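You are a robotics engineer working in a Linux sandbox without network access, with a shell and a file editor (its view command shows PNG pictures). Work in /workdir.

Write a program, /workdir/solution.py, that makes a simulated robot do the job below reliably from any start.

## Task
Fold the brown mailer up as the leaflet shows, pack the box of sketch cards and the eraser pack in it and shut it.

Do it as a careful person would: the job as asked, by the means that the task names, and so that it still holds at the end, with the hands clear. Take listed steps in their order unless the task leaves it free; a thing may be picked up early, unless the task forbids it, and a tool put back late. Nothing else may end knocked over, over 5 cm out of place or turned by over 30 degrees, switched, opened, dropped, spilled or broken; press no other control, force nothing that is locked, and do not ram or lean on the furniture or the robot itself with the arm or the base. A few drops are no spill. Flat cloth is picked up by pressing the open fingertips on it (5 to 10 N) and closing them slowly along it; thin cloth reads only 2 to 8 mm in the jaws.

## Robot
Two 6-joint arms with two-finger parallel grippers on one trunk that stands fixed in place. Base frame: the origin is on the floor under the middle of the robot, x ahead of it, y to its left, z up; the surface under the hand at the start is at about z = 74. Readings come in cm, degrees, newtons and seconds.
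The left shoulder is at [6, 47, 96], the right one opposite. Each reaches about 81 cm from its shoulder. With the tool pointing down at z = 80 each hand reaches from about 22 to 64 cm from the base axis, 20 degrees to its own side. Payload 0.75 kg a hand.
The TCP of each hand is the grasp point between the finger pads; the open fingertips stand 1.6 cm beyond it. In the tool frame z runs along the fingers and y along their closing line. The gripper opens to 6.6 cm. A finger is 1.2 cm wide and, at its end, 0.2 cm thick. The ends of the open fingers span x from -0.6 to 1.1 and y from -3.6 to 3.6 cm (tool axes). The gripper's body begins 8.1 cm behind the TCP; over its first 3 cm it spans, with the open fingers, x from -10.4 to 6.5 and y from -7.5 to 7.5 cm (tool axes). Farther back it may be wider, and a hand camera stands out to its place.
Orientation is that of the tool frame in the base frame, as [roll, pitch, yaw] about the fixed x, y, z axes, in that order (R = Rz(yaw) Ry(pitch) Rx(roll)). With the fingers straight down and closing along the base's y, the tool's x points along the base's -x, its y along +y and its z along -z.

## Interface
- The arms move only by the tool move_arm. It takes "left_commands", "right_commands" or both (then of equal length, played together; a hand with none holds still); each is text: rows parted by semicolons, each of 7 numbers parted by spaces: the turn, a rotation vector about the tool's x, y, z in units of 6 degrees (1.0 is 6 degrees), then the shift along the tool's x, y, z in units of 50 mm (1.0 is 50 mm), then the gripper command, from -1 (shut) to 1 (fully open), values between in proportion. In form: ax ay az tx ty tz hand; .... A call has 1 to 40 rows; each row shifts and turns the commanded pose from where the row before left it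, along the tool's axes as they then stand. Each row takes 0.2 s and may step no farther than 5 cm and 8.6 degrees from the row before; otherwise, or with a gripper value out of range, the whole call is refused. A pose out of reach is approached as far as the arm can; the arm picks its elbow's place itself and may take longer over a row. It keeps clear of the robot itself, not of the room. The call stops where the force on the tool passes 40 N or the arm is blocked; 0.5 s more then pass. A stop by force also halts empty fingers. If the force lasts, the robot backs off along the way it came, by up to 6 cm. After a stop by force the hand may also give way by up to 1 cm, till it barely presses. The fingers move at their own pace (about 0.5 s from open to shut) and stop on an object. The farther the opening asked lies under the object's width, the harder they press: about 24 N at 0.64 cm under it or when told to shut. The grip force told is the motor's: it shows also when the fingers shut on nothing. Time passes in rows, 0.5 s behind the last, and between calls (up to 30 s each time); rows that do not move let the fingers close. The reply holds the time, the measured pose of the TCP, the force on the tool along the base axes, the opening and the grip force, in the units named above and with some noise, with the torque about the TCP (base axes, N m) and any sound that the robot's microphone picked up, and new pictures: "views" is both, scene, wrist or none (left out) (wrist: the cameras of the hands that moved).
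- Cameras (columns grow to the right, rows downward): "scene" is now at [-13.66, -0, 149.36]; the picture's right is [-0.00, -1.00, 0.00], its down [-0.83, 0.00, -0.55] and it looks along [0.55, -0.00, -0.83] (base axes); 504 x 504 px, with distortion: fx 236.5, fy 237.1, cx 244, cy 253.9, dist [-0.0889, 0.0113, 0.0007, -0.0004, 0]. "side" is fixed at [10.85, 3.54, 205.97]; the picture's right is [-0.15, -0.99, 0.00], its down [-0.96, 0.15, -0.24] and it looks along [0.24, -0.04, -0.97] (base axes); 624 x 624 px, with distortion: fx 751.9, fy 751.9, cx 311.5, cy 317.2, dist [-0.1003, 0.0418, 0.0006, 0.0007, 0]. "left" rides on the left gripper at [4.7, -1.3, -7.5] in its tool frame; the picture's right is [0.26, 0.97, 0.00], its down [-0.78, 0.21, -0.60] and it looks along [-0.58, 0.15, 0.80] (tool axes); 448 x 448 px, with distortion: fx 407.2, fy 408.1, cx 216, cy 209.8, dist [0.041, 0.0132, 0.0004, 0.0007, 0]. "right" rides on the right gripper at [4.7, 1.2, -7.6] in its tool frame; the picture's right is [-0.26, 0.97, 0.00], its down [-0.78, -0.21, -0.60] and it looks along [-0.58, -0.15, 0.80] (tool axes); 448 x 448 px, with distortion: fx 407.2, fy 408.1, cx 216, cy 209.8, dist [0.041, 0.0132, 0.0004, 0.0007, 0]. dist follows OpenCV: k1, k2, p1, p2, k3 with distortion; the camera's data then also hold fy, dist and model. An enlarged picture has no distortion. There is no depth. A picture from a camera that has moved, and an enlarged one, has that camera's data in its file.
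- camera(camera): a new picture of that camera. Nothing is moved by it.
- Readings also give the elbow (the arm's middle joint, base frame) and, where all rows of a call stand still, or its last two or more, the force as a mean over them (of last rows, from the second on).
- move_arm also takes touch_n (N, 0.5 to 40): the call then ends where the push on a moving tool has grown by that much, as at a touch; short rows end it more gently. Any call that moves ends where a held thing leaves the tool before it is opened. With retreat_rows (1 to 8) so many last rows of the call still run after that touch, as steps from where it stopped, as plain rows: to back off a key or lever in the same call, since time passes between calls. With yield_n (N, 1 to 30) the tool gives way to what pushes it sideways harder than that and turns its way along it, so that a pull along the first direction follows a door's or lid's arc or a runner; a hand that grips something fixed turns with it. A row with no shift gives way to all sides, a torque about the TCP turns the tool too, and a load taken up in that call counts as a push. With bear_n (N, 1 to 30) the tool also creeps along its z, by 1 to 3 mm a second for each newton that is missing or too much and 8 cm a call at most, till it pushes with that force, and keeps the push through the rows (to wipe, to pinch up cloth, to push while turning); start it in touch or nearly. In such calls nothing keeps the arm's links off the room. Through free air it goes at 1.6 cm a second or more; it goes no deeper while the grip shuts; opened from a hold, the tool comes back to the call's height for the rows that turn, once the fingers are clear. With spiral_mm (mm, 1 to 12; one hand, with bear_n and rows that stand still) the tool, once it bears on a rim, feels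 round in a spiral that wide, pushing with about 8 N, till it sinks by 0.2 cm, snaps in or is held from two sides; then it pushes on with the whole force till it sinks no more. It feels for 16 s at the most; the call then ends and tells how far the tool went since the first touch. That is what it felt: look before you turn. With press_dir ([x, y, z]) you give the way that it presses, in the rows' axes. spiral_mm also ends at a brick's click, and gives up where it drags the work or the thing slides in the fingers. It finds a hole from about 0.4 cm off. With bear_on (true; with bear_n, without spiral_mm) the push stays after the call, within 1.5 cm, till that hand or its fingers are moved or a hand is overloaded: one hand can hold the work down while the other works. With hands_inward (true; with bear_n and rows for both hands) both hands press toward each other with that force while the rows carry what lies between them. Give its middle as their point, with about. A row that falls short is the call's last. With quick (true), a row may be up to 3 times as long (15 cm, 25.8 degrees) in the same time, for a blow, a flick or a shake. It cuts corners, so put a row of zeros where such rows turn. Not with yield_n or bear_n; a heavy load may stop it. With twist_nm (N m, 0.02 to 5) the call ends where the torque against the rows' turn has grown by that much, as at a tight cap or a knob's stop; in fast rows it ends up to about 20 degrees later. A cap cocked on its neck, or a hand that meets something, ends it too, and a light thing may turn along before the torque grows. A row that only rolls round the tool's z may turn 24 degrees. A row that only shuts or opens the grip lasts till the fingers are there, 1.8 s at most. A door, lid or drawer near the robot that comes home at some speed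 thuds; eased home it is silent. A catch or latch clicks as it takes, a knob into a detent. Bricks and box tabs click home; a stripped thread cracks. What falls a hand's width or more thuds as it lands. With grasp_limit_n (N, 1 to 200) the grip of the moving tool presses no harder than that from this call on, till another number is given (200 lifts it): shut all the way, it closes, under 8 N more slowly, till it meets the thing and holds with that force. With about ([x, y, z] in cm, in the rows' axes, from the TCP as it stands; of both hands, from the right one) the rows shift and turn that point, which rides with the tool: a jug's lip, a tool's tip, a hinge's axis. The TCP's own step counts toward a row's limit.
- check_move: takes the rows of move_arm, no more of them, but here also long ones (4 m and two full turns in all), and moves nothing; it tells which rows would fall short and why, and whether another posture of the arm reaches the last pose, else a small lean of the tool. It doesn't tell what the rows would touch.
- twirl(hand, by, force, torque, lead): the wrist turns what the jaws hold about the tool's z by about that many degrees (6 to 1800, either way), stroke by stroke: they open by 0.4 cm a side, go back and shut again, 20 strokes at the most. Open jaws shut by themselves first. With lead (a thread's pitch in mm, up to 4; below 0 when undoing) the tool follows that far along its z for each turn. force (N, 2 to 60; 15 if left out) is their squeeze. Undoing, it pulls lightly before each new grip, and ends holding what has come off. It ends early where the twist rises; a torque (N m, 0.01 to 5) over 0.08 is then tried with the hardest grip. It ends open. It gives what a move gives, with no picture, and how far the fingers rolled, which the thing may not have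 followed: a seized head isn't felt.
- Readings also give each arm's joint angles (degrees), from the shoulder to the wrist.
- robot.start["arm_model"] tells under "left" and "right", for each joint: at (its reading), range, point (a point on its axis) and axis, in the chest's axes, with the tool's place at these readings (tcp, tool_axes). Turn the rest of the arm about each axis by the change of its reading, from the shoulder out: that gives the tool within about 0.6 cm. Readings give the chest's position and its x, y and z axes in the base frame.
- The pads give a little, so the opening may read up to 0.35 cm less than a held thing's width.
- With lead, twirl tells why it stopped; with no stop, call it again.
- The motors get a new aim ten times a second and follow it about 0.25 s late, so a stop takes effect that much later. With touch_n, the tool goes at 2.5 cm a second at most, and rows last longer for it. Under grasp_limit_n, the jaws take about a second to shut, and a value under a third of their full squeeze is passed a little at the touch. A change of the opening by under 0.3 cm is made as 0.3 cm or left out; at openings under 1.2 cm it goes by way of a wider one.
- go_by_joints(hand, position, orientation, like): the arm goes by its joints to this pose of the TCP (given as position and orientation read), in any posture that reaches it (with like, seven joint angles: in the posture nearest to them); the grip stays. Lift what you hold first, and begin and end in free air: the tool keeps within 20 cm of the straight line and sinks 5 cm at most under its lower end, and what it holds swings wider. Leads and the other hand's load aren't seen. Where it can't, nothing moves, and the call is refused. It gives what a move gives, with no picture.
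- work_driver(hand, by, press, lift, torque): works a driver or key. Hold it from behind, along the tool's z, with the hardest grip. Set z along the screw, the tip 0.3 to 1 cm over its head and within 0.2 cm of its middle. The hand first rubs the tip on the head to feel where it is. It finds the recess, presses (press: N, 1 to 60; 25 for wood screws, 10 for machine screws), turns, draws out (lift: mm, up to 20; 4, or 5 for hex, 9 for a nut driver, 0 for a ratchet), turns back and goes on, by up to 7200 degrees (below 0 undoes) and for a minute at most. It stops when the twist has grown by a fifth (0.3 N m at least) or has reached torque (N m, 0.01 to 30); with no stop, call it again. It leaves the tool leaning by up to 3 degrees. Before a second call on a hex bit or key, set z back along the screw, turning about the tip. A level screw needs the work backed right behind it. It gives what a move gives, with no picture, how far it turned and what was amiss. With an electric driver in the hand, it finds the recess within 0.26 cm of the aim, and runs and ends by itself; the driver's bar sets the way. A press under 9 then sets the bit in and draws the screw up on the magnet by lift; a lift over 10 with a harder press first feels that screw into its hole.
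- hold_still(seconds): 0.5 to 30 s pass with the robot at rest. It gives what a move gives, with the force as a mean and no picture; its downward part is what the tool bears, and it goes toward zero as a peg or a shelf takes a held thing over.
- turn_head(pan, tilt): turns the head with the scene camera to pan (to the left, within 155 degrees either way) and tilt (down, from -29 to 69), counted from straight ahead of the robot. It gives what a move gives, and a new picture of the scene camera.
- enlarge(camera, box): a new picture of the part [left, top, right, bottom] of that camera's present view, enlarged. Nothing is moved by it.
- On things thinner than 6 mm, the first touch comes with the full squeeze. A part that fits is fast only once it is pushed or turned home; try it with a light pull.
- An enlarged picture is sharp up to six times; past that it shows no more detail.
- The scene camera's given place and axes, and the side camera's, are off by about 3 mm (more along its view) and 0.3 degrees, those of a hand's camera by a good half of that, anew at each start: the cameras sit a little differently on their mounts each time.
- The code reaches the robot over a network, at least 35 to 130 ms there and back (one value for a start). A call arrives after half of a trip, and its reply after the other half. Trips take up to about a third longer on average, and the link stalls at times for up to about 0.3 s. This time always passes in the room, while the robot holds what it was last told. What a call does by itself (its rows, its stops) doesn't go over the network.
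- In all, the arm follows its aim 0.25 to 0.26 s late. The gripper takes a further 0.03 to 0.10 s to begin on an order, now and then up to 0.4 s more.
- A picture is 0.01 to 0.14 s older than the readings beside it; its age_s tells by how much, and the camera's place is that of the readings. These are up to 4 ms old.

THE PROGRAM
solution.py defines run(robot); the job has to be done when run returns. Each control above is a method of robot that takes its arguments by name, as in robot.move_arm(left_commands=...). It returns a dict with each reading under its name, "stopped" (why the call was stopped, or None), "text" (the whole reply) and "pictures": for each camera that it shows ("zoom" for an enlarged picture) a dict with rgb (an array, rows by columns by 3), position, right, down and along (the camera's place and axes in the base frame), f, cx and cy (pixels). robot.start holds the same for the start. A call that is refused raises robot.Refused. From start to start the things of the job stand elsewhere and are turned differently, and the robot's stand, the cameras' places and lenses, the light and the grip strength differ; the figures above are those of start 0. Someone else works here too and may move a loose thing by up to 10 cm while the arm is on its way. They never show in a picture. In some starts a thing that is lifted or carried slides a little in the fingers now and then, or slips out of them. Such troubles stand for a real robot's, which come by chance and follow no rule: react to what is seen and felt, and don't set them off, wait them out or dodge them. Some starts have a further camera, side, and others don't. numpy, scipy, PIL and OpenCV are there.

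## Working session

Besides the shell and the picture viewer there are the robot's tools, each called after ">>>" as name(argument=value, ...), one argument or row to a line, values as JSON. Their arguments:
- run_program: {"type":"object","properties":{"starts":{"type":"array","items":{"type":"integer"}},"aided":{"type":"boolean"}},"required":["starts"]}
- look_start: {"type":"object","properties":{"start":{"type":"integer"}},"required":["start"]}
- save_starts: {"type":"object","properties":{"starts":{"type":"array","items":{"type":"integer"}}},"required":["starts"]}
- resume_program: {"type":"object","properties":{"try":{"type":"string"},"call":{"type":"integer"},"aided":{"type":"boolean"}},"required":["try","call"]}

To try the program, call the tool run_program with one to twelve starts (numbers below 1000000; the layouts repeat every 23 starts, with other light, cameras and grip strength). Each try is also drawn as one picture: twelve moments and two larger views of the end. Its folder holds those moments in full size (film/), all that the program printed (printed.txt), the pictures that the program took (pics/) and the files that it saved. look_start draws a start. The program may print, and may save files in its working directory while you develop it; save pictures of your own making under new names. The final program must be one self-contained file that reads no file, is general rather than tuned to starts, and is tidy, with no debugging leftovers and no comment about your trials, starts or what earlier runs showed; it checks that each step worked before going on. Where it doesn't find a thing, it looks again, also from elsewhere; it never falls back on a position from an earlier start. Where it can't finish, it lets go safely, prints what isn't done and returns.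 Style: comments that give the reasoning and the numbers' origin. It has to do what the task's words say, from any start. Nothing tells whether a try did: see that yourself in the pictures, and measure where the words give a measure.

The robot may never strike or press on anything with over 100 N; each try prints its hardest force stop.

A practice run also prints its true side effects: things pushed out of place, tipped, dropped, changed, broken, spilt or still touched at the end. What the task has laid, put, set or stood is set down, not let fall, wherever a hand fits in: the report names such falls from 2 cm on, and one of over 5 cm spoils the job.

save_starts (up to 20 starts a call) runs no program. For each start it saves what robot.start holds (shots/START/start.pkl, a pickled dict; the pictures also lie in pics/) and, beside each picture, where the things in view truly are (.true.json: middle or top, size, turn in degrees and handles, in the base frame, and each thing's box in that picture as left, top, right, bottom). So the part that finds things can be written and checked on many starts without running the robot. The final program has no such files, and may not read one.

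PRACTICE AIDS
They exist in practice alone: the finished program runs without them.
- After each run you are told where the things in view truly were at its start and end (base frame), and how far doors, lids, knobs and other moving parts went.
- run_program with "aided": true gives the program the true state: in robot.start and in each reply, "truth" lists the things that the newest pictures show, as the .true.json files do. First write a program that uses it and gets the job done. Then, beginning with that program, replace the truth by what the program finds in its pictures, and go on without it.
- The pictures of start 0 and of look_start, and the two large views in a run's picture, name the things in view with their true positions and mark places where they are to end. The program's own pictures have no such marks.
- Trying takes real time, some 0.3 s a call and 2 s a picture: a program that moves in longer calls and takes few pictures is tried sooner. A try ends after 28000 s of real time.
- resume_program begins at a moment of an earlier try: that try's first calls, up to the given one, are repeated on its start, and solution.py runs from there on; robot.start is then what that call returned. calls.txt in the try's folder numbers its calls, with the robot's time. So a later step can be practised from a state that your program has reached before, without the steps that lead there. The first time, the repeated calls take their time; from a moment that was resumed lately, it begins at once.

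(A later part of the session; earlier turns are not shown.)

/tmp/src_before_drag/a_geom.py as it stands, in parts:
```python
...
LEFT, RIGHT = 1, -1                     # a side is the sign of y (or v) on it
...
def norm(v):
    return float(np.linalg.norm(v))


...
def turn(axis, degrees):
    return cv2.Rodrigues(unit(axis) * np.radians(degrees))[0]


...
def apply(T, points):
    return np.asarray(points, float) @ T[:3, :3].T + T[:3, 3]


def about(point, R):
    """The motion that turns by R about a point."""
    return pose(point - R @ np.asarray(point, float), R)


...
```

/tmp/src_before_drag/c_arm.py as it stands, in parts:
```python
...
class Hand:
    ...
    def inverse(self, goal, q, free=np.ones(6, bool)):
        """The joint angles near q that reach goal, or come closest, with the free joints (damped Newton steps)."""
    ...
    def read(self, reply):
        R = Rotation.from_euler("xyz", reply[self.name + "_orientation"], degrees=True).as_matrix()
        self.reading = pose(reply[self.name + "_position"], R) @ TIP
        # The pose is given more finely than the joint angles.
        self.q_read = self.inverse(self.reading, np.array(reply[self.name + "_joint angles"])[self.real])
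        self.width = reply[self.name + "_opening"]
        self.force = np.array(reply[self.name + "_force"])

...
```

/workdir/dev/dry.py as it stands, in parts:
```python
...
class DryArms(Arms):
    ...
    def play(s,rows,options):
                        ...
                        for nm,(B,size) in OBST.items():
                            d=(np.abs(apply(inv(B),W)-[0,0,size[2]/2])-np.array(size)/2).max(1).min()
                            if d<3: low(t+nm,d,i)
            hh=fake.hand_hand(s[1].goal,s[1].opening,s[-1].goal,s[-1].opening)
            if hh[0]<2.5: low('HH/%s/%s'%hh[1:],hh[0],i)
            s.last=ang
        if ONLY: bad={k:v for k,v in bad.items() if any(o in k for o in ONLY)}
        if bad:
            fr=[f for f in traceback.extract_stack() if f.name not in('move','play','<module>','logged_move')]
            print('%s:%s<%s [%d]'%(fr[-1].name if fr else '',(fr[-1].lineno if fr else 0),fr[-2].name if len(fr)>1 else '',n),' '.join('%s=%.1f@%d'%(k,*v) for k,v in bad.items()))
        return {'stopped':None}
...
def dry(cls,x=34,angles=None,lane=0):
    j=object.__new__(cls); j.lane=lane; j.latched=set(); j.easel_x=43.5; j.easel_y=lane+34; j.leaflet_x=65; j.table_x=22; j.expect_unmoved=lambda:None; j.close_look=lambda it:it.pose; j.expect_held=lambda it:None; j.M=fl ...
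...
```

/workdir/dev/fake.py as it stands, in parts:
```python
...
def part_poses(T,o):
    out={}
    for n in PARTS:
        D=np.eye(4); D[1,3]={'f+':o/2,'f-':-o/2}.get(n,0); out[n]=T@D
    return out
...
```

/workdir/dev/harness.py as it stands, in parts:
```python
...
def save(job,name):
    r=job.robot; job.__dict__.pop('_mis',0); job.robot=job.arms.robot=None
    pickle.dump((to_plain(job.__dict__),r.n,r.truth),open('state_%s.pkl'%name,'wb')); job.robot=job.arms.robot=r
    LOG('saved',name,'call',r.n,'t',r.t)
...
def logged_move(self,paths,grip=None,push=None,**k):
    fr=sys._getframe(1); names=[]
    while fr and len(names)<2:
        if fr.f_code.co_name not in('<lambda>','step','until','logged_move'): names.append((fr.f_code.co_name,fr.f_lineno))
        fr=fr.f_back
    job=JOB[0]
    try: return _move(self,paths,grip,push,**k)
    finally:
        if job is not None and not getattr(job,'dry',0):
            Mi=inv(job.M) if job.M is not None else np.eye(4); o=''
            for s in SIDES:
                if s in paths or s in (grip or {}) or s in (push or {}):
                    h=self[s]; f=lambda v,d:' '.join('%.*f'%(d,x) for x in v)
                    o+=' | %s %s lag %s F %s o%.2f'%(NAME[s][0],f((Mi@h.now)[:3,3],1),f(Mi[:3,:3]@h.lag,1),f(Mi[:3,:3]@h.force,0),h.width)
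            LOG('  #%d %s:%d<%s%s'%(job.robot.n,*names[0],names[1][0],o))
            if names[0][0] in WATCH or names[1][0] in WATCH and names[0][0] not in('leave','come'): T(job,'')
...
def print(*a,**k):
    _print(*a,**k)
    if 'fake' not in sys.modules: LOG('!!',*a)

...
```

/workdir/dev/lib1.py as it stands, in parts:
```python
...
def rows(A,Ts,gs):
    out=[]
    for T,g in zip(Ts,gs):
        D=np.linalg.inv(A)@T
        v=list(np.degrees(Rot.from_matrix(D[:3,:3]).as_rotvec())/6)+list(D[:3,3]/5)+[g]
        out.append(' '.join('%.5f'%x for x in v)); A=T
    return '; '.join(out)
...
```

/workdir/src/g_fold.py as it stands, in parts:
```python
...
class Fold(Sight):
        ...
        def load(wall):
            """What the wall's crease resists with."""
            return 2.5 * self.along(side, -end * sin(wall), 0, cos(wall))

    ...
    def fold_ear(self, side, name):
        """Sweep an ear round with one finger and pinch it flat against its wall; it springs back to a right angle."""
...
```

>>> run_program(
  starts=[18,21,22],
  aided=true,
)

```text
start 18: the program ran to its end; ended at 473 s after 197 calls; force stops 0; side effects: none; picture: runs/097_start18/film.png
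truly, at the start (base frame, cm): brown mailer middle [38.5, -15.8, 74.1], turned -83.0 degrees; box of sketch cards middle [54.2, -39.5, 74.9], turned -97.0 degrees; brown mailer inside top [38.9, -15.7, 74.3], turned -83.0 degrees; eraser pack middle [42.2, 10.2, 74.9], turned -156.0 degrees; brown mailer left front ear middle [28.7, -5.4, 74.1], turned to -0.0 degrees (shut 90.0, open 0.0); brown mailer left inner wall middle [36.3, 2.0, 74.1], turned to 0.0 degrees (shut 90.0, open 0.0); brown mailer left wall top middle [36.6, -0.9, 74.1], turned to 0.0 degrees (shut 90.0, open 0.0); brown mailer left outer wall middle [37.0, -3.9, 74.1], turned to -0.0 degrees (shut 90.0, open 0.0); brown mailer front wall middle [30.0, -16.9, 74.1], turned to 0.0 degrees (shut 90.0, open 0.0); brown mailer left back ear middle [45.4, -3.3, 74.1], turned to 0.0 degrees (shut 90.0, open 0.0); brown mailer right inner wall middle [40.7, -33.6, 74.1], turned to 0.0 degrees (shut 90.0, open 0.0); brown mailer right wall top middle [40.4, -30.7, 74.1], turned to 0.0 degrees (shut 90.0, open 0.0); brown mailer right outer wall middle [40.0, -27.7, 74.1], turned to -0.0 degrees (shut 90.0, open 0.0); brown mailer back wall middle [47.0, -14.7, 74.1], turned to -0.0 degrees (shut 90.0, open 0.0); brown mailer right front ear middle [31.6, -28.3, 74.1], turned to -0.0 degrees (shut 90.0, open 0.0); brown mailer right back ear middle [48.3, -26.2, 74.1], turned to 0.0 degrees (shut 90.0, open 0.0)
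truly, at the end (base frame, cm): brown mailer middle [39.3, -5.2, 74.1], turned -91.0 degrees; box of sketch cards middle [50.1, -43.2, 74.9], turned -25.0 degrees; brown mailer inside top [39.7, -5.2, 74.3], turned -91.0 degrees; eraser pack middle [28.4, 27.8, 74.9], turned 80.0 degrees; brown mailer right lid wing middle [46.0, -15.4, 85.3], turned to 0.0 degrees (shut 90.0, open 0.0); brown mailer tuck flap middle [46.6, -5.3, 93.2], turned to -0.0 degrees (shut 90.0, open 0.0); stump cup middle [39.0, 31.0, 77.0], turned -80.0 degrees; brown mailer right front ear middle [32.5, -16.7, 76.7], turned to -16.6 degrees (shut 90.0, open 0.0); brown mailer right inner wall middle [39.2, -23.2, 74.3], turned to -0.0 degrees (shut 90.0, open 0.0); brown mailer right wall top middle [39.2, -20.2, 74.2], turned to 0.3 degrees (shut 90.0, open 0.0); brown mailer lid middle [46.0, -5.3, 85.2], turned to -0.2 degrees (shut 90.0, open 0.0); brown mailer right outer wall middle [39.2, -17.2, 74.2], turned to 0.7 degrees (shut 90.0, open 0.0); board clip middle [50.8, 24.5, 77.9], turned -90.0 degrees; brown mailer right back ear middle [46.0, -16.8, 76.6], turned to -16.2 degrees (shut 90.0, open 0.0); brown mailer left lid wing middle [46.1, 4.8, 85.3], turned to 1.3 degrees (shut 90.0, open 0.0); board clip middle [50.8, 32.5, 77.9], turned -90.0 degrees
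truly, parts that move: brown mailer left front ear turns from 90 (shut) to 0 (open) degrees: -0 at the start, -45.7 to 172 on the way, 94 at the end; brown mailer left inner wall turns from 90 (shut) to 0 (open) degrees: 0 at the start, 0 to 0 on the way, 0 at the end; brown mailer left wall top turns from 90 (shut) to 0 (open) degrees: 0 at the start, 0 to 0.2 on the way, 0.2 at the end; brown mailer left outer wall turns from 90 (shut) to 0 (open) degrees: -0 at the start, -0 to 0.4 on the way, 0 at the end; brown mailer front wall turns from 90 (shut) to 0 (open) degrees: 0 at the start, 0 to 153.6 on the way, 88.3 at the end; brown mailer left back ear turns from 90 (shut) to 0 (open) degrees: 0 at the start, -47 to 172 on the way, 92.9 at the end; brown mailer right inner wall turns from 90 (shut) to 0 (open) degrees: 0 at the start, 0 to 0 on the way, -0 at the end; brown mailer right wall top turns from 90 (shut) to 0 (open) degrees: 0 at the start, 0 to 0.3 on the way, 0.3 at the end
all done, t=262
all done, t=473

start 21: the program ran to its end; ended at 506 s after 224 calls; force stops 0; side effects: none; picture: runs/097_start21/film.png
truly, at the start (base frame, cm): brown mailer middle [31.1, -8.9, 74.1], turned -95.0 degrees; box of sketch cards middle [63.9, -36.9, 74.9], turned 152.0 degrees; brown mailer inside top [31.5, -8.9, 74.3], turned -95.0 degrees; eraser pack middle [56.6, 12.4, 74.9], turned -122.0 degrees; brown mailer left inner wall middle [32.5, 9.0, 74.1], turned to 0.0 degrees (shut 90.0, open 0.0); brown mailer left wall top middle [32.3, 6.1, 74.1], turned to 0.0 degrees (shut 90.0, open 0.0); brown mailer left outer wall middle [32.1, 3.1, 74.1], turned to -0.0 degrees (shut 90.0, open 0.0); brown mailer right back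 ear middle [38.6, -21.1, 74.1], turned to 0.0 degrees (shut 90.0, open 0.0); brown mailer left back ear middle [40.4, 2.0, 74.1], turned to 0.0 degrees (shut 90.0, open 0.0); brown mailer right lid wing middle [47.3, -20.3, 74.1], turned to 0.0 degrees (shut 90.0, open 0.0); brown mailer left front ear middle [23.6, 3.4, 74.1], turned to -0.0 degrees (shut 90.0, open 0.0); brown mailer right inner wall middle [29.6, -26.7, 74.1], turned to 0.0 degrees (shut 90.0, open 0.0); brown mailer right wall top middle [29.9, -23.8, 74.1], turned to 0.0 degrees (shut 90.0, open 0.0); brown mailer right outer wall middle [30.1, -20.8, 74.1], turned to -0.0 degrees (shut 90.0, open 0.0); brown mailer left lid wing middle [49.0, -0.2, 74.1], turned to 0.0 degrees (shut 90.0, open 0.0); brown mailer lid middle [48.0, -10.2, 74.1], turned to -0.0 degrees (shut 90.0, open 0.0)
truly, at the end (base frame, cm): brown mailer middle [39.6, -4.9, 74.1], turned -89.0 degrees; box of sketch cards middle [50.2, -43.0, 74.9], turned 155.0 degrees; brown mailer inside top [40.0, -4.9, 74.3], turned -89.0 degrees; eraser pack middle [27.3, 27.8, 74.9], turned -99.0 degrees; brown mailer right lid wing middle [46.6, -14.9, 85.3], turned to 0.0 degrees (shut 90.0, open 0.0); stump cup middle [34.0, 36.0, 77.0], turned -80.0 degrees; brown mailer tuck flap middle [46.9, -4.8, 93.2], turned to 0.0 degrees (shut 90.0, open 0.0); board clip middle [45.8, 29.9, 77.9], turned -91.0 degrees; brown mailer right front ear middle [33.3, -16.6, 76.7], turned to -12.5 degrees (shut 90.0, open 0.0); drawing board middle [52.4, 34.0, 82.2], turned -91.0 degrees; board clip middle [45.8, 38.0, 77.9], turned -90.0 degrees; brown mailer right inner wall middle [40.0, -22.8, 74.2], turned to -0.0 degrees (shut 90.0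, open 0.0); brown mailer right wall top middle [39.9, -19.9, 74.2], turned to 0.1 degrees (shut 90.0, open 0.0); brown mailer lid middle [46.4, -4.8, 85.2], turned to 0.9 degrees (shut 90.0, open 0.0); brown mailer left lid wing middle [46.2, 5.3, 85.3], turned to -0.9 degrees (shut 90.0, open 0.0); brown mailer right outer wall middle [39.9, -16.9, 74.2], turned to 0.3 degrees (shut 90.0, open 0.0)
truly, parts that move: brown mailer left inner wall turns from 90 (shut) to 0 (open) degrees: 0 at the start, 0 to 0 on the way, -0 at the end; brown mailer left wall top turns from 90 (shut) to 0 (open) degrees: 0 at the start, 0 to 0.2 on the way, 0.2 at the end; brown mailer left outer wall turns from 90 (shut) to 0 (open) degrees: -0 at the start, -0 to 0.4 on the way, 0 at the end; brown mailer right back ear turns from 90 (shut) to 0 (open) degrees: 0 at the start, -47.7 to 42 on the way, -15.2 at the end; brown mailer left back ear turns from 90 (shut) to 0 (open) degrees: 0 at the start, -47.6 to 172 on the way, 91.7 at the end; brown mailer right lid wing turns from 90 (shut) to 0 (open) degrees: 0 at the start, 0 to 0 on the way, 0 at the end; brown mailer left front ear turns from 90 (shut) to 0 (open) degrees: -0 at the start, -46 to 172 on the way, 91.4 at the end; brown mailer right inner wall turns from 90 (shut) to 0 (open) degrees: 0 at the start, 0 to 0 on the way, -0 at the end
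Looking again, as the box of sketch cards is not where it was seen.
all done, t=282
all done, t=506

start 22: the program ran to its end; ended at 502 s after 215 calls; force stops 0; side effects: none; picture: runs/097_start22/film.png
truly, at the start (base frame, cm): brown mailer middle [30.6, -11.6, 74.1], turned -103.0 degrees; box of sketch cards middle [44.0, -41.8, 74.9], turned 135.0 degrees; brown mailer inside top [31.0, -11.6, 74.3], turned -103.0 degrees; eraser pack middle [41.5, 12.8, 74.9], turned -111.0 degrees; brown mailer left inner wall middle [34.5, 5.9, 74.1], turned to 0.0 degrees (shut 90.0, open 0.0); brown mailer left wall top middle [33.9, 3.1, 74.1], turned to 0.0 degrees (shut 90.0, open 0.0); brown mailer left outer wall middle [33.2, 0.2, 74.1], turned to -0.0 degrees (shut 90.0, open 0.0); brown mailer left back ear middle [41.3, -2.1, 74.1], turned to 0.0 degrees (shut 90.0, open 0.0); brown mailer left front ear middle [24.9, 1.6, 74.1], turned to -0.0 degrees (shut 90.0, open 0.0); brown mailer right back ear middle [36.3, -24.7, 74.1], turned to 0.0 degrees (shut 90.0, open 0.0); brown mailer right inner wall middle [26.7, -29.0, 74.1], turned to 0.0 degrees (shut 90.0, open 0.0); brown mailer right wall top middle [27.3, -26.2, 74.1], turned to 0.0 degrees (shut 90.0, open 0.0); brown mailer right lid wing middle [45.1, -25.2, 74.1], turned to 0.0 degrees (shut 90.0, open 0.0); brown mailer right outer wall middle [28.0, -23.3, 74.1], turned to -0.0 degrees (shut 90.0, open 0.0); brown mailer left lid wing middle [49.5, -5.4, 74.1], turned to 0.0 degrees (shut 90.0, open 0.0); brown mailer back wall middle [38.9, -13.4, 74.1], turned to -0.0 degrees (shut 90.0, open 0.0)
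truly, at the end (base frame, cm): brown mailer middle [39.4, -4.7, 74.1], turned -91.0 degrees; box of sketch cards middle [50.5, -42.7, 74.9], turned 156.0 degrees; brown mailer inside top [39.8, -4.7, 74.3], turned -91.0 degrees; eraser pack middle [27.2, 28.0, 74.9], turned -99.0 degrees; brown mailer right lid wing middle [45.6, -14.9, 85.3], turned to 0.0 degrees (shut 90.0, open 0.0); brown mailer tuck flap middle [46.0, -4.8, 93.2], turned to 0.0 degrees (shut 90.0, open 0.0); board clip middle [42.1, 33.0, 77.9], turned -106.0 degrees; stump cup middle [34.0, 36.0, 77.0], turned -80.0 degrees; drawing board middle [49.5, 35.3, 82.2], turned -106.0 degrees; brown mailer right front ear middle [32.6, -16.1, 76.6], turned to -13.5 degrees (shut 90.0, open 0.0); board clip middle [44.2, 40.6, 77.9], turned -106.0 degrees; brown mailer right inner wall middle [39.1, -22.6, 74.2], turned to -0.0 degrees (shut 90.0, open 0.0); brown mailer right wall top middle [39.2, -19.7, 74.2], turned to 0.2 degrees (shut 90.0, open 0.0); brown mailer lid middle [45.8, -4.8, 85.2], turned to 0.9 degrees (shut 90.0, open 0.0); brown mailer right outer wall middle [39.2, -16.7, 74.2], turned to 0.6 degrees (shut 90.0, open 0.0); brown mailer right back ear middle [46.0, -16.3, 76.6], turned to -16.5 degrees (shut 90.0, open 0.0)
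truly, parts that move: brown mailer left inner wall turns from 90 (shut) to 0 (open) degrees: 0 at the start, 0 to 0 on the way, -0 at the end; brown mailer left wall top turns from 90 (shut) to 0 (open) degrees: 0 at the start, 0 to 0.2 on the way, 0.2 at the end; brown mailer left outer wall turns from 90 (shut) to 0 (open) degrees: -0 at the start, -0 to 0.4 on the way, 0 at the end; brown mailer left back ear turns from 90 (shut) to 0 (open) degrees: 0 at the start, -46.6 to 172 on the way, 91.3 at the end; brown mailer left front ear turns from 90 (shut) to 0 (open) degrees: -0 at the start, -46.4 to 172 on the way, 93.4 at the end; brown mailer right back ear turns from 90 (shut) to 0 (open) degrees: 0 at the start, -48.2 to 41.7 on the way, -16.5 at the end; brown mailer right inner wall turns from 90 (shut) to 0 (open) degrees: 0 at the start, 0 to 0 on the way, -0 at the end; brown mailer right wall top turns from 90 (shut) to 0 (open) degrees: 0 at the start, 0 to 0.2 on the way, 0.2 at the end
all done, t=248
Looking again, as the left hand did not get where it was meant to.
all done, t=502
```

```bash
cd /workdir; for s in 18 21 22; do echo "== $s"; grep -n "^M (" runs/097_start$s/log.txt; done; awk '/==== stage 4/{f=1} f' runs/097_start22/log.txt | cut -c1-190 | grep -v "^T#" | head -120
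```

```text
== 18
19:M (38.88 -16.01 7.0) easel 48.8 18.6 leaflet 70.0 table 24.8
== 21
19:M (30.95 -9.13 -5.2) easel 43.6 23.4 leaflet 66.8 table 22.4
== 22
19:M (30.57 -12.12 -13.0) easel 43.6 23.0 leaflet 65.2 table 22.4
==== stage 4
  #100 watch_move:2304<come | l 0.0 13.2 1.4 lag -0.0 -0.2 -0.1 F 1 -1 1 o0.00 | r -0.1 -13.1 1.4 lag 0.1 0.1 -0.2 F -0 -0 2 o0.00
   >> taken
      HOLDER [('board holder', [49.0, 33.5, 76.0], -90.0, '?'), ('drawing board', [53.1, 33.8, 82.2], -91.0, '?')] elbow  [35.42  7.59 75.37]
  #103 watch_move:2304<drag | l -0.1 13.2 0.2 lag 0.1 -0.2 0.0 F -3 4 13 o0.00 | r -0.0 -13.0 0.3 lag 0.0 0.0 -0.0 F -2 -1 13 o0.00
   >> taken
      HOLDER [('board holder', [49.0, 33.5, 76.0], -90.0, '?'), ('drawing board', [53.1, 33.8, 82.2], -91.0, '?')] elbow  [35.28  7.67 74.21]
  #105 watch_move:2304<drag | l 4.1 13.3 0.2 lag -0.1 -0.3 0.0 F -8 4 11 o0.00 | r 4.1 -13.2 0.2 lag -0.1 0.3 0.0 F -7 -2 11 o0.00
   >> taken
      HOLDER [('board holder', [49.0, 33.5, 76.0], -90.0, '?'), ('drawing board', [53.1, 33.8, 82.2], -91.0, '?')] elbow  [39.49  7.8  74.23]
  #107 watch_move:2304<drag | l 4.1 13.4 0.2 lag 0.0 -0.3 0.0 F -5 4 11 o0.00 | r 4.1 -13.2 0.2 lag -0.2 0.3 0.0 F 4 3 8 o0.00
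   >> taken
      HOLDER [('board holder', [49.0, 33.5, 76.0], -90.0, '?'), ('drawing board', [53.1, 33.8, 82.2], -91.0, '?')] elbow  [39.49  7.82 74.22]
  #109 watch_move:2304<leave | l -3.2 32.8 30.2 lag -0.0 -0.2 -0.2 F 0 -1 -3 o0.00 | r -3.8 -21.5 30.0 lag 0.1 0.1 -0.0 F 0 0 -2 o0.00
   >> taken
      HOLDER [('board holder', [49.0, 33.5, 76.0], -90.0, '?'), ('drawing board', [53.1, 33.8, 82.2], -91.0, '')] elbow  [ 32.03  27.22 104.25]
LOOK #111 t267 (39.36 -5.61 0.1) err (-0.11 -0.01 0.1) tilt 0 misfit [0.0] 
  #112 watch_move:2304<come | l -8.5 6.1 1.6 lag 0.2 -0.1 -0.1 F 0 -1 2 o3.00
   >> taken
      HOLDER [('board holder', [49.0, 33.5, 76.0], -90.0, '?'), ('drawing board', [53.1, 33.8, 82.2], -91.0, '?')] elbow  [30.87  0.44 75.59]
  #115 watch_move:2304<hold | l -8.5 6.1 0.4 lag 0.2 -0.1 -0.2 F -4 7 22 o3.00
   >> taken
      HOLDER [('board holder', [49.0, 33.5, 76.0], -90.0, '?'), ('drawing board', [53.1, 33.8, 82.2], -91.0, '?')] elbow  [30.89  0.44 74.44]
  #117 watch_move:2304<come | r -7.9 -13.3 1.2 lag -0.1 0.3 0.2 F 1 -1 2 o4.17
  #118 watch_move:2304<pry_ear | r -7.9 -12.5 0.4 lag -0.1 0.1 -0.0 F -3 -7 3 o4.26
  #119 watch_move:2304<pry_ear | r -7.9 -11.2 3.1 lag -0.1 0.3 0.2 F -2 -7 4 o4.26
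  #120 watch_move:2304<pry_ear | r -8.0 -11.8 3.9 lag -0.0 0.1 0.1 F 2 4 -2 o4.17
  #121 watch_move:2304<leave | r -7.5 -21.3 30.1 lag 0.1 -0.1 -0.1 F -1 1 -1 o4.17
  #122 watch_move:2304<leave | l -7.4 32.7 30.1 lag 0.1 -0.1 -0.1 F -1 1 -3 o3.00
   >> taken
      HOLDER [('board holder', [49.0, 33.5, 76.0], -90.0, '?'), ('drawing board', [53.1, 33.8, 82.2], -91.0, '')] elbow  [ 31.95  27.12 104.07]
  #124 watch_move:2304<come | l -1.0 2.6 1.3 lag -0.0 -0.2 0.1 F 1 -1 2 o6.57
   >> taken
      HOLDER [('board holder', [49.0, 33.5, 76.0], -90.0, '?'), ('drawing board', [53.1, 33.8, 82.2], -91.0, '?')] elbow  [38.39 -3.05 75.35]
  #127 watch_move:2304<hold | l -0.9 2.5 0.3 lag -0.1 -0.1 -0.0 F 2 -1 22 o6.57
   >> taken
      HOLDER [('board holder', [49.0, 33.5, 76.0], -90.0, '?'), ('drawing board', [53.1, 33.8, 82.2], -91.0, '?')] elbow  [38.42 -3.15 74.26]
  #129 watch_move:2304<come | r -7.4 -14.4 2.5 lag -0.2 -0.0 0.0 F -2 -1 2 o3.48
  #130 watch_move:2304<raise_wall | r -8.3 -11.0 2.4 lag -0.4 0.6 0.3 F -0 -4 0 o0.24
  #131 watch_move:2304<raise_wall | r -7.2 -11.2 3.2 lag -0.4 0.6 0.2 F -6 -5 1 o0.18
  #132 watch_move:2304<raise_wall | r -5.6 -11.3 3.5 lag -0.2 0.0 -0.1 F -7 -2 3 o0.18
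  #133 watch_move:2304<raise_wall | r -5.6 -11.3 3.5 lag -0.2 0.0 -0.0 F 1 2 -2 o0.18
  #134 watch_move:2304<leave | l -7.3 32.7 30.5 lag -0.0 -0.1 -0.5 F 3 -2 2 o6.57
   >> taken
      HOLDER [('board holder', [49.0, 33.5, 76.0], -90.0, '?'), ('drawing board', [53.1, 33.8, 82.2], -91.0, '?')] elbow  [ 32.01  27.06 104.47]
  #136 watch_move:2304<raise_wall | r -4.0 -11.4 3.0 lag -0.1 0.2 0.0 F -2 -0 4 o0.18
  #138 watch_move:2304<raise_wall | r -6.4 -11.4 3.4 lag 0.0 0.2 0.0 F 2 1 -0 o0.18
  #139 watch_move:2304<raise_wall | r -6.3 -11.3 3.5 lag -0.1 0.1 -0.1 F 3 0 -4 o3.48
  #140 watch_move:2304<leave | r -7.8 -21.4 30.1 lag 0.4 0.0 -0.1 F 1 0 -2 o3.48
LOOK #141 t345 (39.07 -5.79 2.1) err (-0.08 -0.07 -0.2) tilt 0 misfit [0.3] front=74 tuck=0 FEl=-0 FEr=4
  #143 watch_move:2304<come | l -7.2 15.5 6.9 lag -0.3 -0.2 0.0 F -2 3 2 o3.78 | r -7.0 -15.4 7.0 lag -0.4 0.1 -0.0 F -2 -1 2 o3.78
   >> taken
      HOLDER [('board holder', [49.0, 33.5, 76.0], -90.0, '?'), ('drawing board', [53.1, 33.8, 82.2], -91.0, '?')] elbow  [31.36  9.42 80.91]
  #146 watch_move:2304<set_wall | l -6.7 10.3 3.7 lag -0.1 -0.0 -0.0 F -1 2 2 o3.78 | r -6.8 -10.2 3.8 lag 0.0 -0.0 -0.1 F -2 -1 3 o3.78
   >> taken
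      HOLDER [('board holder', [49.0, 33.5, 76.0], -90.0, '?'), ('drawing board', [53.1, 33.8, 82.2], -91.0, '?')] elbow  [31.98  4.31 77.72]
  #148 watch_move:2304<pinch | l -6.6 10.3 3.7 lag -0.2 0.0 -0.0 F -0 4 2 o0.18 | r -6.8 -10.2 3.7 lag -0.0 -0.1 -0.0 F -2 -3 4 o0.18
  #149 watch_move:2304<set_wall | l -6.9 10.2 3.8 lag 0.0 0.1 -0.0 F -1 -0 2 o0.18 | r -7.0 -10.3 3.8 lag 0.2 -0.0 -0.1 F 2 1 -2 o0.18
   >> taken
      HOLDER [('board holder', [49.0, 33.5, 76.0], -90.0, '?'), ('drawing board', [53.1, 33.8, 82.2], -91.0, '?')] elbow  [32.62  4.73 77.75]
  #151 watch_move:2304<swing | l -3.0 9.8 2.6 lag 0.3 0.2 -0.4 F -6 6 16 o0.24 | r -3.1 -9.9 2.6 lag 0.4 -0.1 -0.4 F -7 -3 16 o0.24
   >> taken
      HOLDER [('board holder', [49.0, 33.5, 76.0], -90.0, '?'), ('drawing board', [53.1, 33.8, 82.2], -91.0, '?')] elbow  [36.47  4.27 76.56]
  #154 watch_move:2304<swing | l -6.0 10.2 3.8 lag 0.0 0.1 -0.0 F 1 -1 4 o0.18 | r -6.2 -10.3 3.8 lag 0.2 -0.0 -0.0 F 0 1 5 o0.18
   >> taken
      HOLDER [('board holder', [49.0, 33.5, 76.0], -90.0, '?'), ('drawing board', [53.1, 33.8, 82.2], -91.0, '?')] elbow  [33.52  4.69 77.83]
  #156 watch_move:2304<set_wall | l -6.1 10.2 3.7 lag 0.2 0.1 0.1 F 0 -0 0 o3.48 | r -6.1 -10.4 3.7 lag 0.2 0.2 0.1 F 0 1 3 o3.45
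  #157 watch_move:2304<leave | l -7.6 32.6 30.2 lag 0.1 -0.1 -0.2 F -1 -1 -3 o3.48 | r -8.1 -21.5 30.2 lag 0.6 -0.0 -0.2 F 0 1 -2 o3.45
   >> taken
      HOLDER [('board holder', [49.1, 34.0, 76.0], -91.0, '?'), ('drawing board', [53.1, 33.8, 82.2], -91.0, '')] elbow  [ 31.92  27.05 104.23]
LOOK #159 t398 (39.29 -5.61 -0.4) err (-0.05 -0.01 -0.1) tilt 0 misfit [0.2] front=92 FEl=-20 FEr=-15
saved s4 call 159 t 397.7
==== stage 5
  #160 watch_move:2304<come | r -2.1 -3.4 1.2 lag 0.4 0.2 0.2 F 1 0 2 o0.00
  #162 watch_move:2304<hold | r -2.0 -3.3 0.4 lag 0.3 0.1 -0.1 F -5 -8 27 o0.00
FOLLOW (39.29 -5.61 -0.4) (39.32 -5.54 -0.5) err (-0.14 -0.06 -0.0)
  #164 watch_move:2304<come | l -11.4 15.1 5.8 lag -0.1 0.1 -0.1 F -2 3 2 o4.38
   >> taken
      HOLDER [('board holder', [49.1, 34.0, 76.0], -91.0, '?'), ('drawing board', [53.1, 33.8, 82.2], -91.0, '?')] elbow  [28.03  9.7  79.75]
  #166 watch_move:2304<fold_ear | l -12.3 11.7 2.2 lag 0.0 0.0 -0.0 F -3 2 2 o4.38
   >> taken
      HOLDER [('board holder', [49.1, 34.0, 76.0], -91.0, '?'), ('drawing board', [53.1, 33.8, 82.2], -91.0, '?')] elbow  [27.13  6.24 76.21]
  #168 watch_move:2304<sweep | l -4.7 9.4 2.0 lag -0.2 -0.2 0.1 F -3 4 2 o5.40
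   >> taken
      HOLDER [('board holder', [49.1, 34.0, 76.0], -91.0, '?'), ('drawing board', [53.1, 33.8, 82.2], -91.0, '?')] elbow  [34.65  3.93 76.  ]
  #170 watch_move:2304<sweep | l -5.0 6.9 3.0 lag -0.3 -0.2 -0.0 F -1 3 0 o2.31
   >> taken
      HOLDER [('board holder', [49.1, 34.0, 76.0], -91.0, '?'), ('drawing board', [53.1, 33.8, 82.2], -91.0, '?')] elbow  [34.37  1.43 77.01]
  #172 watch_move:2304<fold_ear | l -5.3 6.7 3.1 lag -0.1 0.0 -0.1 F -0 3 0 o0.54
  #173 watch_move:2304<sweep | l -4.8 10.3 1.7 lag -0.2 -0.1 0.1 F 3 -3 -4 o5.25
   >> taken
      HOLDER [('board holder', [49.1, 34.0, 76.0], -91.0, '?'), ('drawing board', [53.1, 33.8, 82.2], -91.0, '?')] elbow  [34.61  4.78 75.74]
  #175 watch_move:2304<leave | l -7.8 32.6 30.2 lag 0.1 -0.1 -0.2 F -1 0 -3 o5.25
   >> taken
      HOLDER [('board holder', [49.1, 34.0, 76.0], -91.0, '?'), ('drawing board', [53.1, 33.8, 82.2], -91.0, '?')] elbow  [ 31.85  27.15 104.21]
FOLLOW (39.32 -5.54 -0.5) (39.57 -5.54 -0.5) err (0.02 -0.07 0.3)
   >> the left wrist leant on something, up to 6 N
  #178 watch_move:2304<come | l 12.8 14.8 5.5 lag 0.1 0.5 -0.5 F -5 2 4 o4.44
   >> taken
      HOLDER [('board holder', [49.1, 34.0, 76.0], -91.0, '?'), ('drawing board', [53.1, 33.8, 82.2], -91.0, '?')] elbow  [52.53  9.14 79.49]
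   >> the left forearm leant on something, up to 13 N
  #180 watch_move:2304<fold_ear | l 13.8 11.7 3.1 lag -0.8 0.1 -1.6 F -4 3 6 o4.44
   >> taken
      HOLDER [('board holder', [49.1, 34.0, 76.0], -91.0, '?'), ('drawing board', [53.1, 33.8, 82.2], -91.0, '?')] elbow  [53.48  6.03 77.05]
!! Looking again, as the left hand did not get where it was meant to.
   >> the left forearm leant on something, up to 13 N
  #182 watch_move:2304<withdraw | l 14.1 12.1 3.1 lag -0.3 -0.4 -0.0 F -5 2 0 o5.46
   >> taken
      HOLDER [('board holder', [49.1, 34.0, 76.0], -91.0, '?'), ('drawing board', [53.1, 33.8, 82.2], -91.0, '?')] elbow  [53.81  6.45 77.1 ]
  #184 watch_move:2304<withdraw | l 13.7 16.5 6.5 lag -0.0 -0.5 0.7 F 6 -3 -2 o5.46
   >> taken
      HOLDER [('board holder', [49.1, 34.0, 76.0], -91.0, '?'), ('drawing board', [53.1, 33.8, 82.2], -91.0, '?')] elbow  [53.43 10.81 80.53]
  #186 watch_move:2304<withdraw | l 13.7 16.6 19.3 lag -0.0 -0.6 0.7 F 0 -1 -3 o5.46
   >> taken
      HOLDER [('board holder', [49.1, 34.0, 76.0], -91.0, '?'), ('drawing board', [53.1, 33.8, 82.2], -91.0, '?')] elbow  [53.43 10.96 93.26]
  #188 watch_move:2304<leave | l -7.9 32.5 30.1 lag 0.1 -0.1 -0.1 F 3 -0 0 o5.46
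   >> taken
      HOLDER [('board holder', [49.1, 34.0, 76.0], -91.0, '?'), ('drawing board', [53.1, 33.8, 82.2], -91.0, '?')] elbow  [ 31.92  27.06 104.1 ]
  #190 watch_move:2304<withdraw | r -2.2 -3.3 0.6 lag 0.1 -0.0 -0.2 F 2 2 -1 o0.99
  #191 watch_move:2304<withdraw | r -3.0 -5.6 5.6 lag 0.0 0.1 0.3 F 3 3 -3 o0.99
```

```bash
cd /workdir; python3 - <<'E'
import json,glob
f=sorted(glob.glob('/workdir/shots/*/pics/000_s*.true.json'))
seen=set()
for x in f[:4]:
    d=json.load(open(x))
    L=d if isinstance(d,list) else [v for v in d.values() if isinstance(v,list) and v and isinstance(v[0],dict)][0]
    for t in L:
        if 'mailer' not in t['name'] and t['name'] not in seen:
            seen.add(t['name']); print(x[15:20],{k:v for k,v in t.items() if k in('name','centre','size','yaw','foot_top_z','tilt')})
E
```

```text
0/pic {'name': 'box of sketch cards', 'centre': [51.7, -25.3, 74.9], 'size': [9.2, 5.6, 1.8], 'yaw': 31.0, 'tilt': 0, 'foot_top_z': [74.0, 75.8]}
0/pic {'name': 'eraser pack', 'centre': [53.6, 14.7, 74.9], 'size': [5.6, 4.0, 1.8], 'yaw': -160.0, 'tilt': 0, 'foot_top_z': [74.0, 75.8]}
```

```bash
cd /workdir; for r in runs/08[2-9]_* runs/09[0-7]_*; do [ -f $r/log.txt ] || continue; n=$(grep -c "leant on\|struck\|rammed" $r/log.txt); e=$(grep -m1 "^M (" $r/log.txt | sed 's/.*easel/easel/'); echo "$r $n $e"; grep -A1 "leant on\|struck\|rammed" $r/log.txt | grep -v "^--" | cut -c1-130 | head -12; done 2>/dev/null | head -110; python3 - <<'E'
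import pickle
f=open('/workdir/runs/097_start22/data2.pkl','rb'); r=pickle.load(f)
for k,t in r['truth'].items():
    if 'mailer' not in t['name']: print({k:v for k,v in t.items() if k in('name','centre','size','yaw','foot_top_z','tilt')})
E
```

```text
runs/082_start54 0 easel 43.6 33.8 leaflet 64.0 table 22.4
runs/082_start69 0 easel 43.6 28.6 leaflet 64.4 table 22.4
runs/082_start70 0 easel 43.2 24.6 leaflet 67.2 table 22.4
runs/082_start71 0 easel 43.2 39.0 leaflet 63.6 table 22.0
runs/082_start72 0 easel 42.8 34.2 leaflet 67.2 table 22.0
runs/082_start74 0 easel 43.2 39.0 leaflet 66.8 table 22.0
runs/082_start78 0 easel 43.2 28.6 leaflet 64.8 table 22.0
runs/082_start80 0 easel 44.0 38.6 leaflet 66.4 table 22.8
runs/083_start80 0 
runs/084_start80 0 
runs/085_start69 0 
runs/086_start69 0 
runs/087_start52 0 easel 44.0 33.4 leaflet 64.0 table 22.4
runs/087_start75 0 easel 44.0 33.8 leaflet 64.4 table 22.4
runs/087_start76 0 easel 37.6 39.0 leaflet 61.2 table 21.6
runs/087_start77 0 easel 43.2 33.8 leaflet 64.0 table 22.4
runs/087_start79 0 easel 43.6 39.0 leaflet 65.2 table 22.4
runs/087_start92 0 easel 43.6 28.6 leaflet 64.4 table 22.4
runs/087_start93 0 easel 43.2 24.6 leaflet 67.2 table 24.4
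runs/087_start96 0 easel 48.0 24.2 leaflet 69.2 table 23.6
runs/088_start96 0 
runs/089_start96 0 
runs/090_start96 0 
runs/091_start96 0 
runs/092_start100 0 easel 43.2 34.2 leaflet 64.0 table 22.0
runs/092_start101 0 easel 43.2 28.6 leaflet 64.8 table 22.0
runs/092_start103 0 easel 44.4 38.6 leaflet 66.0 table 22.8
runs/092_start116 0 easel 43.6 24.6 leaflet 67.2 table 22.4
runs/092_start119 0 easel 48.0 24.2 leaflet 69.2 table 23.6
runs/092_start94 0 easel 43.2 39.0 leaflet 63.6 table 22.0
runs/092_start95 0 easel 43.2 34.2 leaflet 67.2 table 22.0
runs/092_start97 0 easel 43.2 39.0 leaflet 66.8 table 22.0
runs/097_start18 0 easel 48.8 18.6 leaflet 70.0 table 24.8
runs/097_start21 3 easel 43.6 23.4 leaflet 66.8 table 22.4
   >> the left wrist leant on something, up to 8 N
  #210 watch_move:2304<come | l 12.8 14.5 5.5 lag 0.2 0.7 -0.5 F -4 2 3 o4.38
   >> the left forearm leant on something, up to 10 N
  #212 watch_move:2304<fold_ear | l 12.7 11.3 1.4 lag 0.3 0.4 0.1 F -3 2 3 o4.38
   >> the left forearm leant on something, up to 7 N
  #214 watch_move:2304<sweep | l 5.2 9.7 1.8 lag -0.1 -0.5 0.5 F -3 2 2 o5.17
runs/097_start22 4 easel 43.6 23.0 leaflet 65.2 table 22.4
   >> the left wrist leant on something, up to 6 N
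  #178 watch_move:2304<come | l 12.8 14.8 5.5 lag 0.1 0.5 -0.5 F -5 2 4 o4.44
   >> the left forearm leant on something, up to 13 N
  #180 watch_move:2304<fold_ear | l 13.8 11.7 3.1 lag -0.8 0.1 -1.6 F -4 3 6 o4.44
   >> the left forearm leant on something, up to 13 N
  #182 watch_move:2304<withdraw | l 14.1 12.1 3.1 lag -0.3 -0.4 -0.0 F -5 2 0 o5.46
   >> the left forearm leant on something, up to 6 N
  #203 watch_move:2304<fold_ear | l 12.7 11.8 1.3 lag 0.3 -0.1 0.2 F -6 3 3 o4.35
{'name': 'box of sketch cards', 'centre': [44.0, -41.8, 74.9], 'size': [9.2, 5.6, 1.8], 'yaw': 135.0, 'tilt': 0, 'foot_top_z': [74.0, 75.8]}
{'name': 'eraser pack', 'centre': [41.5, 12.8, 74.9], 'size': [5.6, 4.0, 1.8], 'yaw': -111.0, 'tilt': 0, 'foot_top_z': [74.0, 75.8]}
{'name': 'stump cup', 'centre': [34.0, 36.0, 77.0], 'size': [3.6, 3.6, 6.0], 'yaw': -80.0, 'tilt': 0, 'foot_top_z': [74.0, 80.0]}
{'name': 'board clip', 'centre': [45.8, 37.5, 77.9], 'size': [3.0, 1.3, 2.6], 'yaw': -90.0, 'tilt': 0, 'foot_top_z': [76.6, 79.2]}
{'name': 'drawing board', 'centre': [53.0, 33.5, 82.2], 'size': [19.0, 0.6, 15.5], 'yaw': -90.0, 'tilt': 0, 'foot_top_z': [74.5, 90.0]}
{'name': 'board holder', 'centre': [49.0, 33.5, 76.0], 'size': [20.0, 12.0, 4.0], 'yaw': -90.0, 'tilt': 0, 'foot_top_z': [74.0, 78.0]}
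```

```bash
cd /workdir; sed -n 90,140p dev/fake.py; python3 - <<'E'
import pickle,numpy as np
np.set_printoptions(precision=2,suppress=True)
s=pickle.load(open('/workdir/shots/0/start.pkl','rb'))
m=s['arm_model']['left']
for k in m: print(k,np.array(m[k]))
print(s['left_elbow'],s['left_joint angles'])
E
```

```text
                im[iy[vis],ix[vis]]=(60,30,0); h=~vis&(np.arange(len(ix))%4==0); im[iy[h],ix[h]]=(120,80,40)
        ims.append(im)
    im=np.hstack(ims); cv2.putText(im,label,(3,14),0,.45,(0,0,0),1); return im
def source():
    G={}
    exec(''.join(open(f).read() for f in sorted(glob.glob('/workdir/src/[a-y]_*.py')))+open('/workdir/dev/harness.py').read(),G); return G
def hands(G):
    st=pickle.load(open('/workdir/shots/2/start.pkl','rb')); return {s:G['Hand'](s,st) for s in (1,-1)}
def reach(G,h,T,via=None):
    """joint angles reached by a straight move from the parked pose"""
    A=via if via is not None else G['pose']([32,h.side*27,100],G['aim'](h.side,10,0,-60)); q=h.inverse(A,h.at)
    for f in np.linspace(0,1,12): q=h.inverse(G['between'](A,T,f),q)
    w=T[:3,3]-21.55*T[:3,2]-[6,h.side*47,96]
    bad=(q<h.limits[:,0]+4).any() or (q>h.limits[:,1]-4).any() or np.linalg.norm(w)>59
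    return ('BAD ' if bad else '')+'r=%.1f q=%s'%(np.linalg.norm(w),q.astype(int))
at [53.26 23.46  0.   71.57  0.01 86.24 53.03]
range [[-175.  175.]
 [-104.   70.]
 [   0.    0.]
 [   2.  178.]
 [-175.  175.]
 [-105.  126.]
 [-175.  175.]]
point [[ 6.   47.   -4.81]
 [ 6.   47.    0.  ]
 [ 6.   47.    0.  ]
 [16.41 33.05 25.15]
 [28.33 17.08 23.39]
 [34.29  9.1  22.52]
 [34.15  9.29 12.04]]
axis [[ 0.    0.   -1.  ]
 [ 0.8   0.6   0.  ]
 [ 0.    0.    0.  ]
 [ 0.8   0.6   0.  ]
 [-0.6   0.8   0.09]
 [ 0.8   0.6  -0.  ]
 [ 0.01 -0.02  1.  ]]
slides [False False False False False False False]
tcp [34.02  9.46  2.55]
tool_axes [[-1.    0.    0.01]
 [ 0.    1.    0.02]
 [-0.01  0.02 -1.  ]]
[16.4, 33.09, 121.09] [53.3, 23.5, 0.0, 71.6, 0.0, 86.2, 53.0]
```

```bash
cd /workdir; python3 - <<'E'
from PIL import Image
import glob
fs=sorted(glob.glob('runs/097_start22/pics/*_scene.png'))
import re
sel=[f for f in fs]
print([re.findall(r'(\d+)_scene',f)[0] for f in sel])
E
```

```text
['000', '006', '129', '132', '134', '136', '138', '141', '144', '152', '154', '157', '165', '175', '178', '181', '183', '187', '190', '197', '199', '201', '203', '206', '208', '211', '213', '215', '217', '219', '221', '227', '234', '236', '238', '240', '243', '245']
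```

```bash
cd /workdir; cat > dev/easel.py <<'E'
# clearance of the left arm to the easel, per step; exec'd inside dry.py
def arm_axes(h,q):
    T,pts=np.eye(4),[]
    for axis,point,angle in zip(h.axes,h.points,q-h.at):
        pts.append(apply(T,point)); T=T@about(point,turn(axis,angle))
    return pts[2],pts[4]
def boxes(hx,hy):
    return {'board':([hx+3.7,hy-9.5,74],[hx+4.3,hy+9.5,90]),'holder':([hx-6,hy-10,74],[hx+6,hy+10,78]),'clips':([hx-3.9,hy-5.5,74],[hx-2.5,hy+5.5,79.2]),'cup':([hx-17.1,hy+.4,74],[hx-12.9,hy+4.6,80])}
def bdist(W,lo,hi):
    d=np.maximum(np.array(lo)-W,W-np.array(hi)); return (norm(np.maximum(d,0),axis=1)+np.minimum(d.max(1),0)).min()
REC=[]
_play=DryArms.play
def play(s,rows,options):
    if LEFT in rows:
        h=s[LEFT]; q=h.q_goal
        fr=[f for f in traceback.extract_stack() if f.name not in('move','play','<module>','logged_move','<lambda>')]
        name='%s<%s'%(fr[-1].name,fr[-2].name) if len(fr)>1 else fr[-1].name if fr else ''
        for r in rows[LEFT]:
            q=h.inverse(r[0],q); e,w=arm_axes(h,q); T=r[0]
            fore=e+(w-e)*np.linspace(0,1,31)[:,None]; neck=w+T[:3,2]*np.linspace(0,9,10)[:,None]
            W=np.vstack([apply(P,fake.PARTS[a]['S'][::3]) for a,P in fake.part_poses(T,r[1]).items() if a!='wrist'])
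            REC.append((getattr(s.job,'label','')+' '+name,fore,neck,W))
    return _play(s,rows,options)
DryArms.play=play
def report(hx,hy,lim=3,rf=0,rn=0):
    out={}
    for name,fore,neck,W in REC:
        for b,(lo,hi) in boxes(hx,hy).items():
            for part,P,r in(('fore',fore,rf),('neck',neck,rn),('hand',W,0)):
                d=bdist(P,lo,hi)-r
                if d<lim: o=out.setdefault(name,{}); o[part+'/'+b]=min(d,o.get(part+'/'+b,99))
    print('holder',hx,hy)
    for n,o in out.items(): print('   ',n,' '.join('%s=%.1f'%kv for kv in o.items()))
E
python3 dev/dry.py <<'E'
exec(open('/workdir/dev/easel.py').read())
j=dry(Job,39.57,lane=-5.54,angles={'front':92,'back':90,('back ear',LEFT):-15,('back ear',RIGHT):-15,('front ear',LEFT):92}); j.arms.quiet=True
j.fold_ear(LEFT,'back')
report(49.1-.1,34.0-.4,lim=7)
E
```

```text
Traceback (most recent call last):
  File "/workdir/dev/dry.py", line 77, in <module>
    exec(sys.stdin.read())
    ~~~~^^^^^^^^^^^^^^^^^^
  File "<string>", line 4, in <module>
  File "<string>", line 30, in report
  File "<string>", line 10, in bdist
TypeError: norm() got an unexpected keyword argument 'axis'
```

```bash
cd /workdir; grep "^D " runs/097_start22/log.txt runs/097_start21/log.txt runs/097_start18/log.txt; for s in 18 21; do awk '/==== stage 4/{f=1} f' runs/097_start$s/log.txt | grep HOLDER | sed 's/elbow.*//; s/, .?.)/)/g; s/, ..)/)/g' | uniq -c; done; python3 - <<'E'
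from PIL import Image
ims=[]
for n in ('211','213','215','217'):
    im=Image.open('/workdir/runs/097_start22/pics/%s_scene.png'%n).convert('RGB'); ims.append(im.crop((60,110,300,290)).resize((800,600),Image.LANCZOS))
m=Image.new('RGB',(1600,1200))
for i,im in enumerate(ims): m.paste(im,((i%2)*800,(i//2)*600))
m.save('/workdir/pics/m.png')
E
```

```text
runs/097_start22/log.txt:D (0.07 -0.39 -0.3)
runs/097_start21/log.txt:D (-0.04 0.08 -0.6)
runs/097_start18/log.txt:D (0.37 -0.19 -0.0)
     29       HOLDER [('board holder', [54.0, 28.5, 76.0], -90.0), ('drawing board', [58.0, 28.5, 82.2], -90.0)] 
     34       HOLDER [('board holder', [49.0, 33.5, 76.0], -90.0), ('drawing board', [53.0, 33.6, 82.2], -90.0)] 
```

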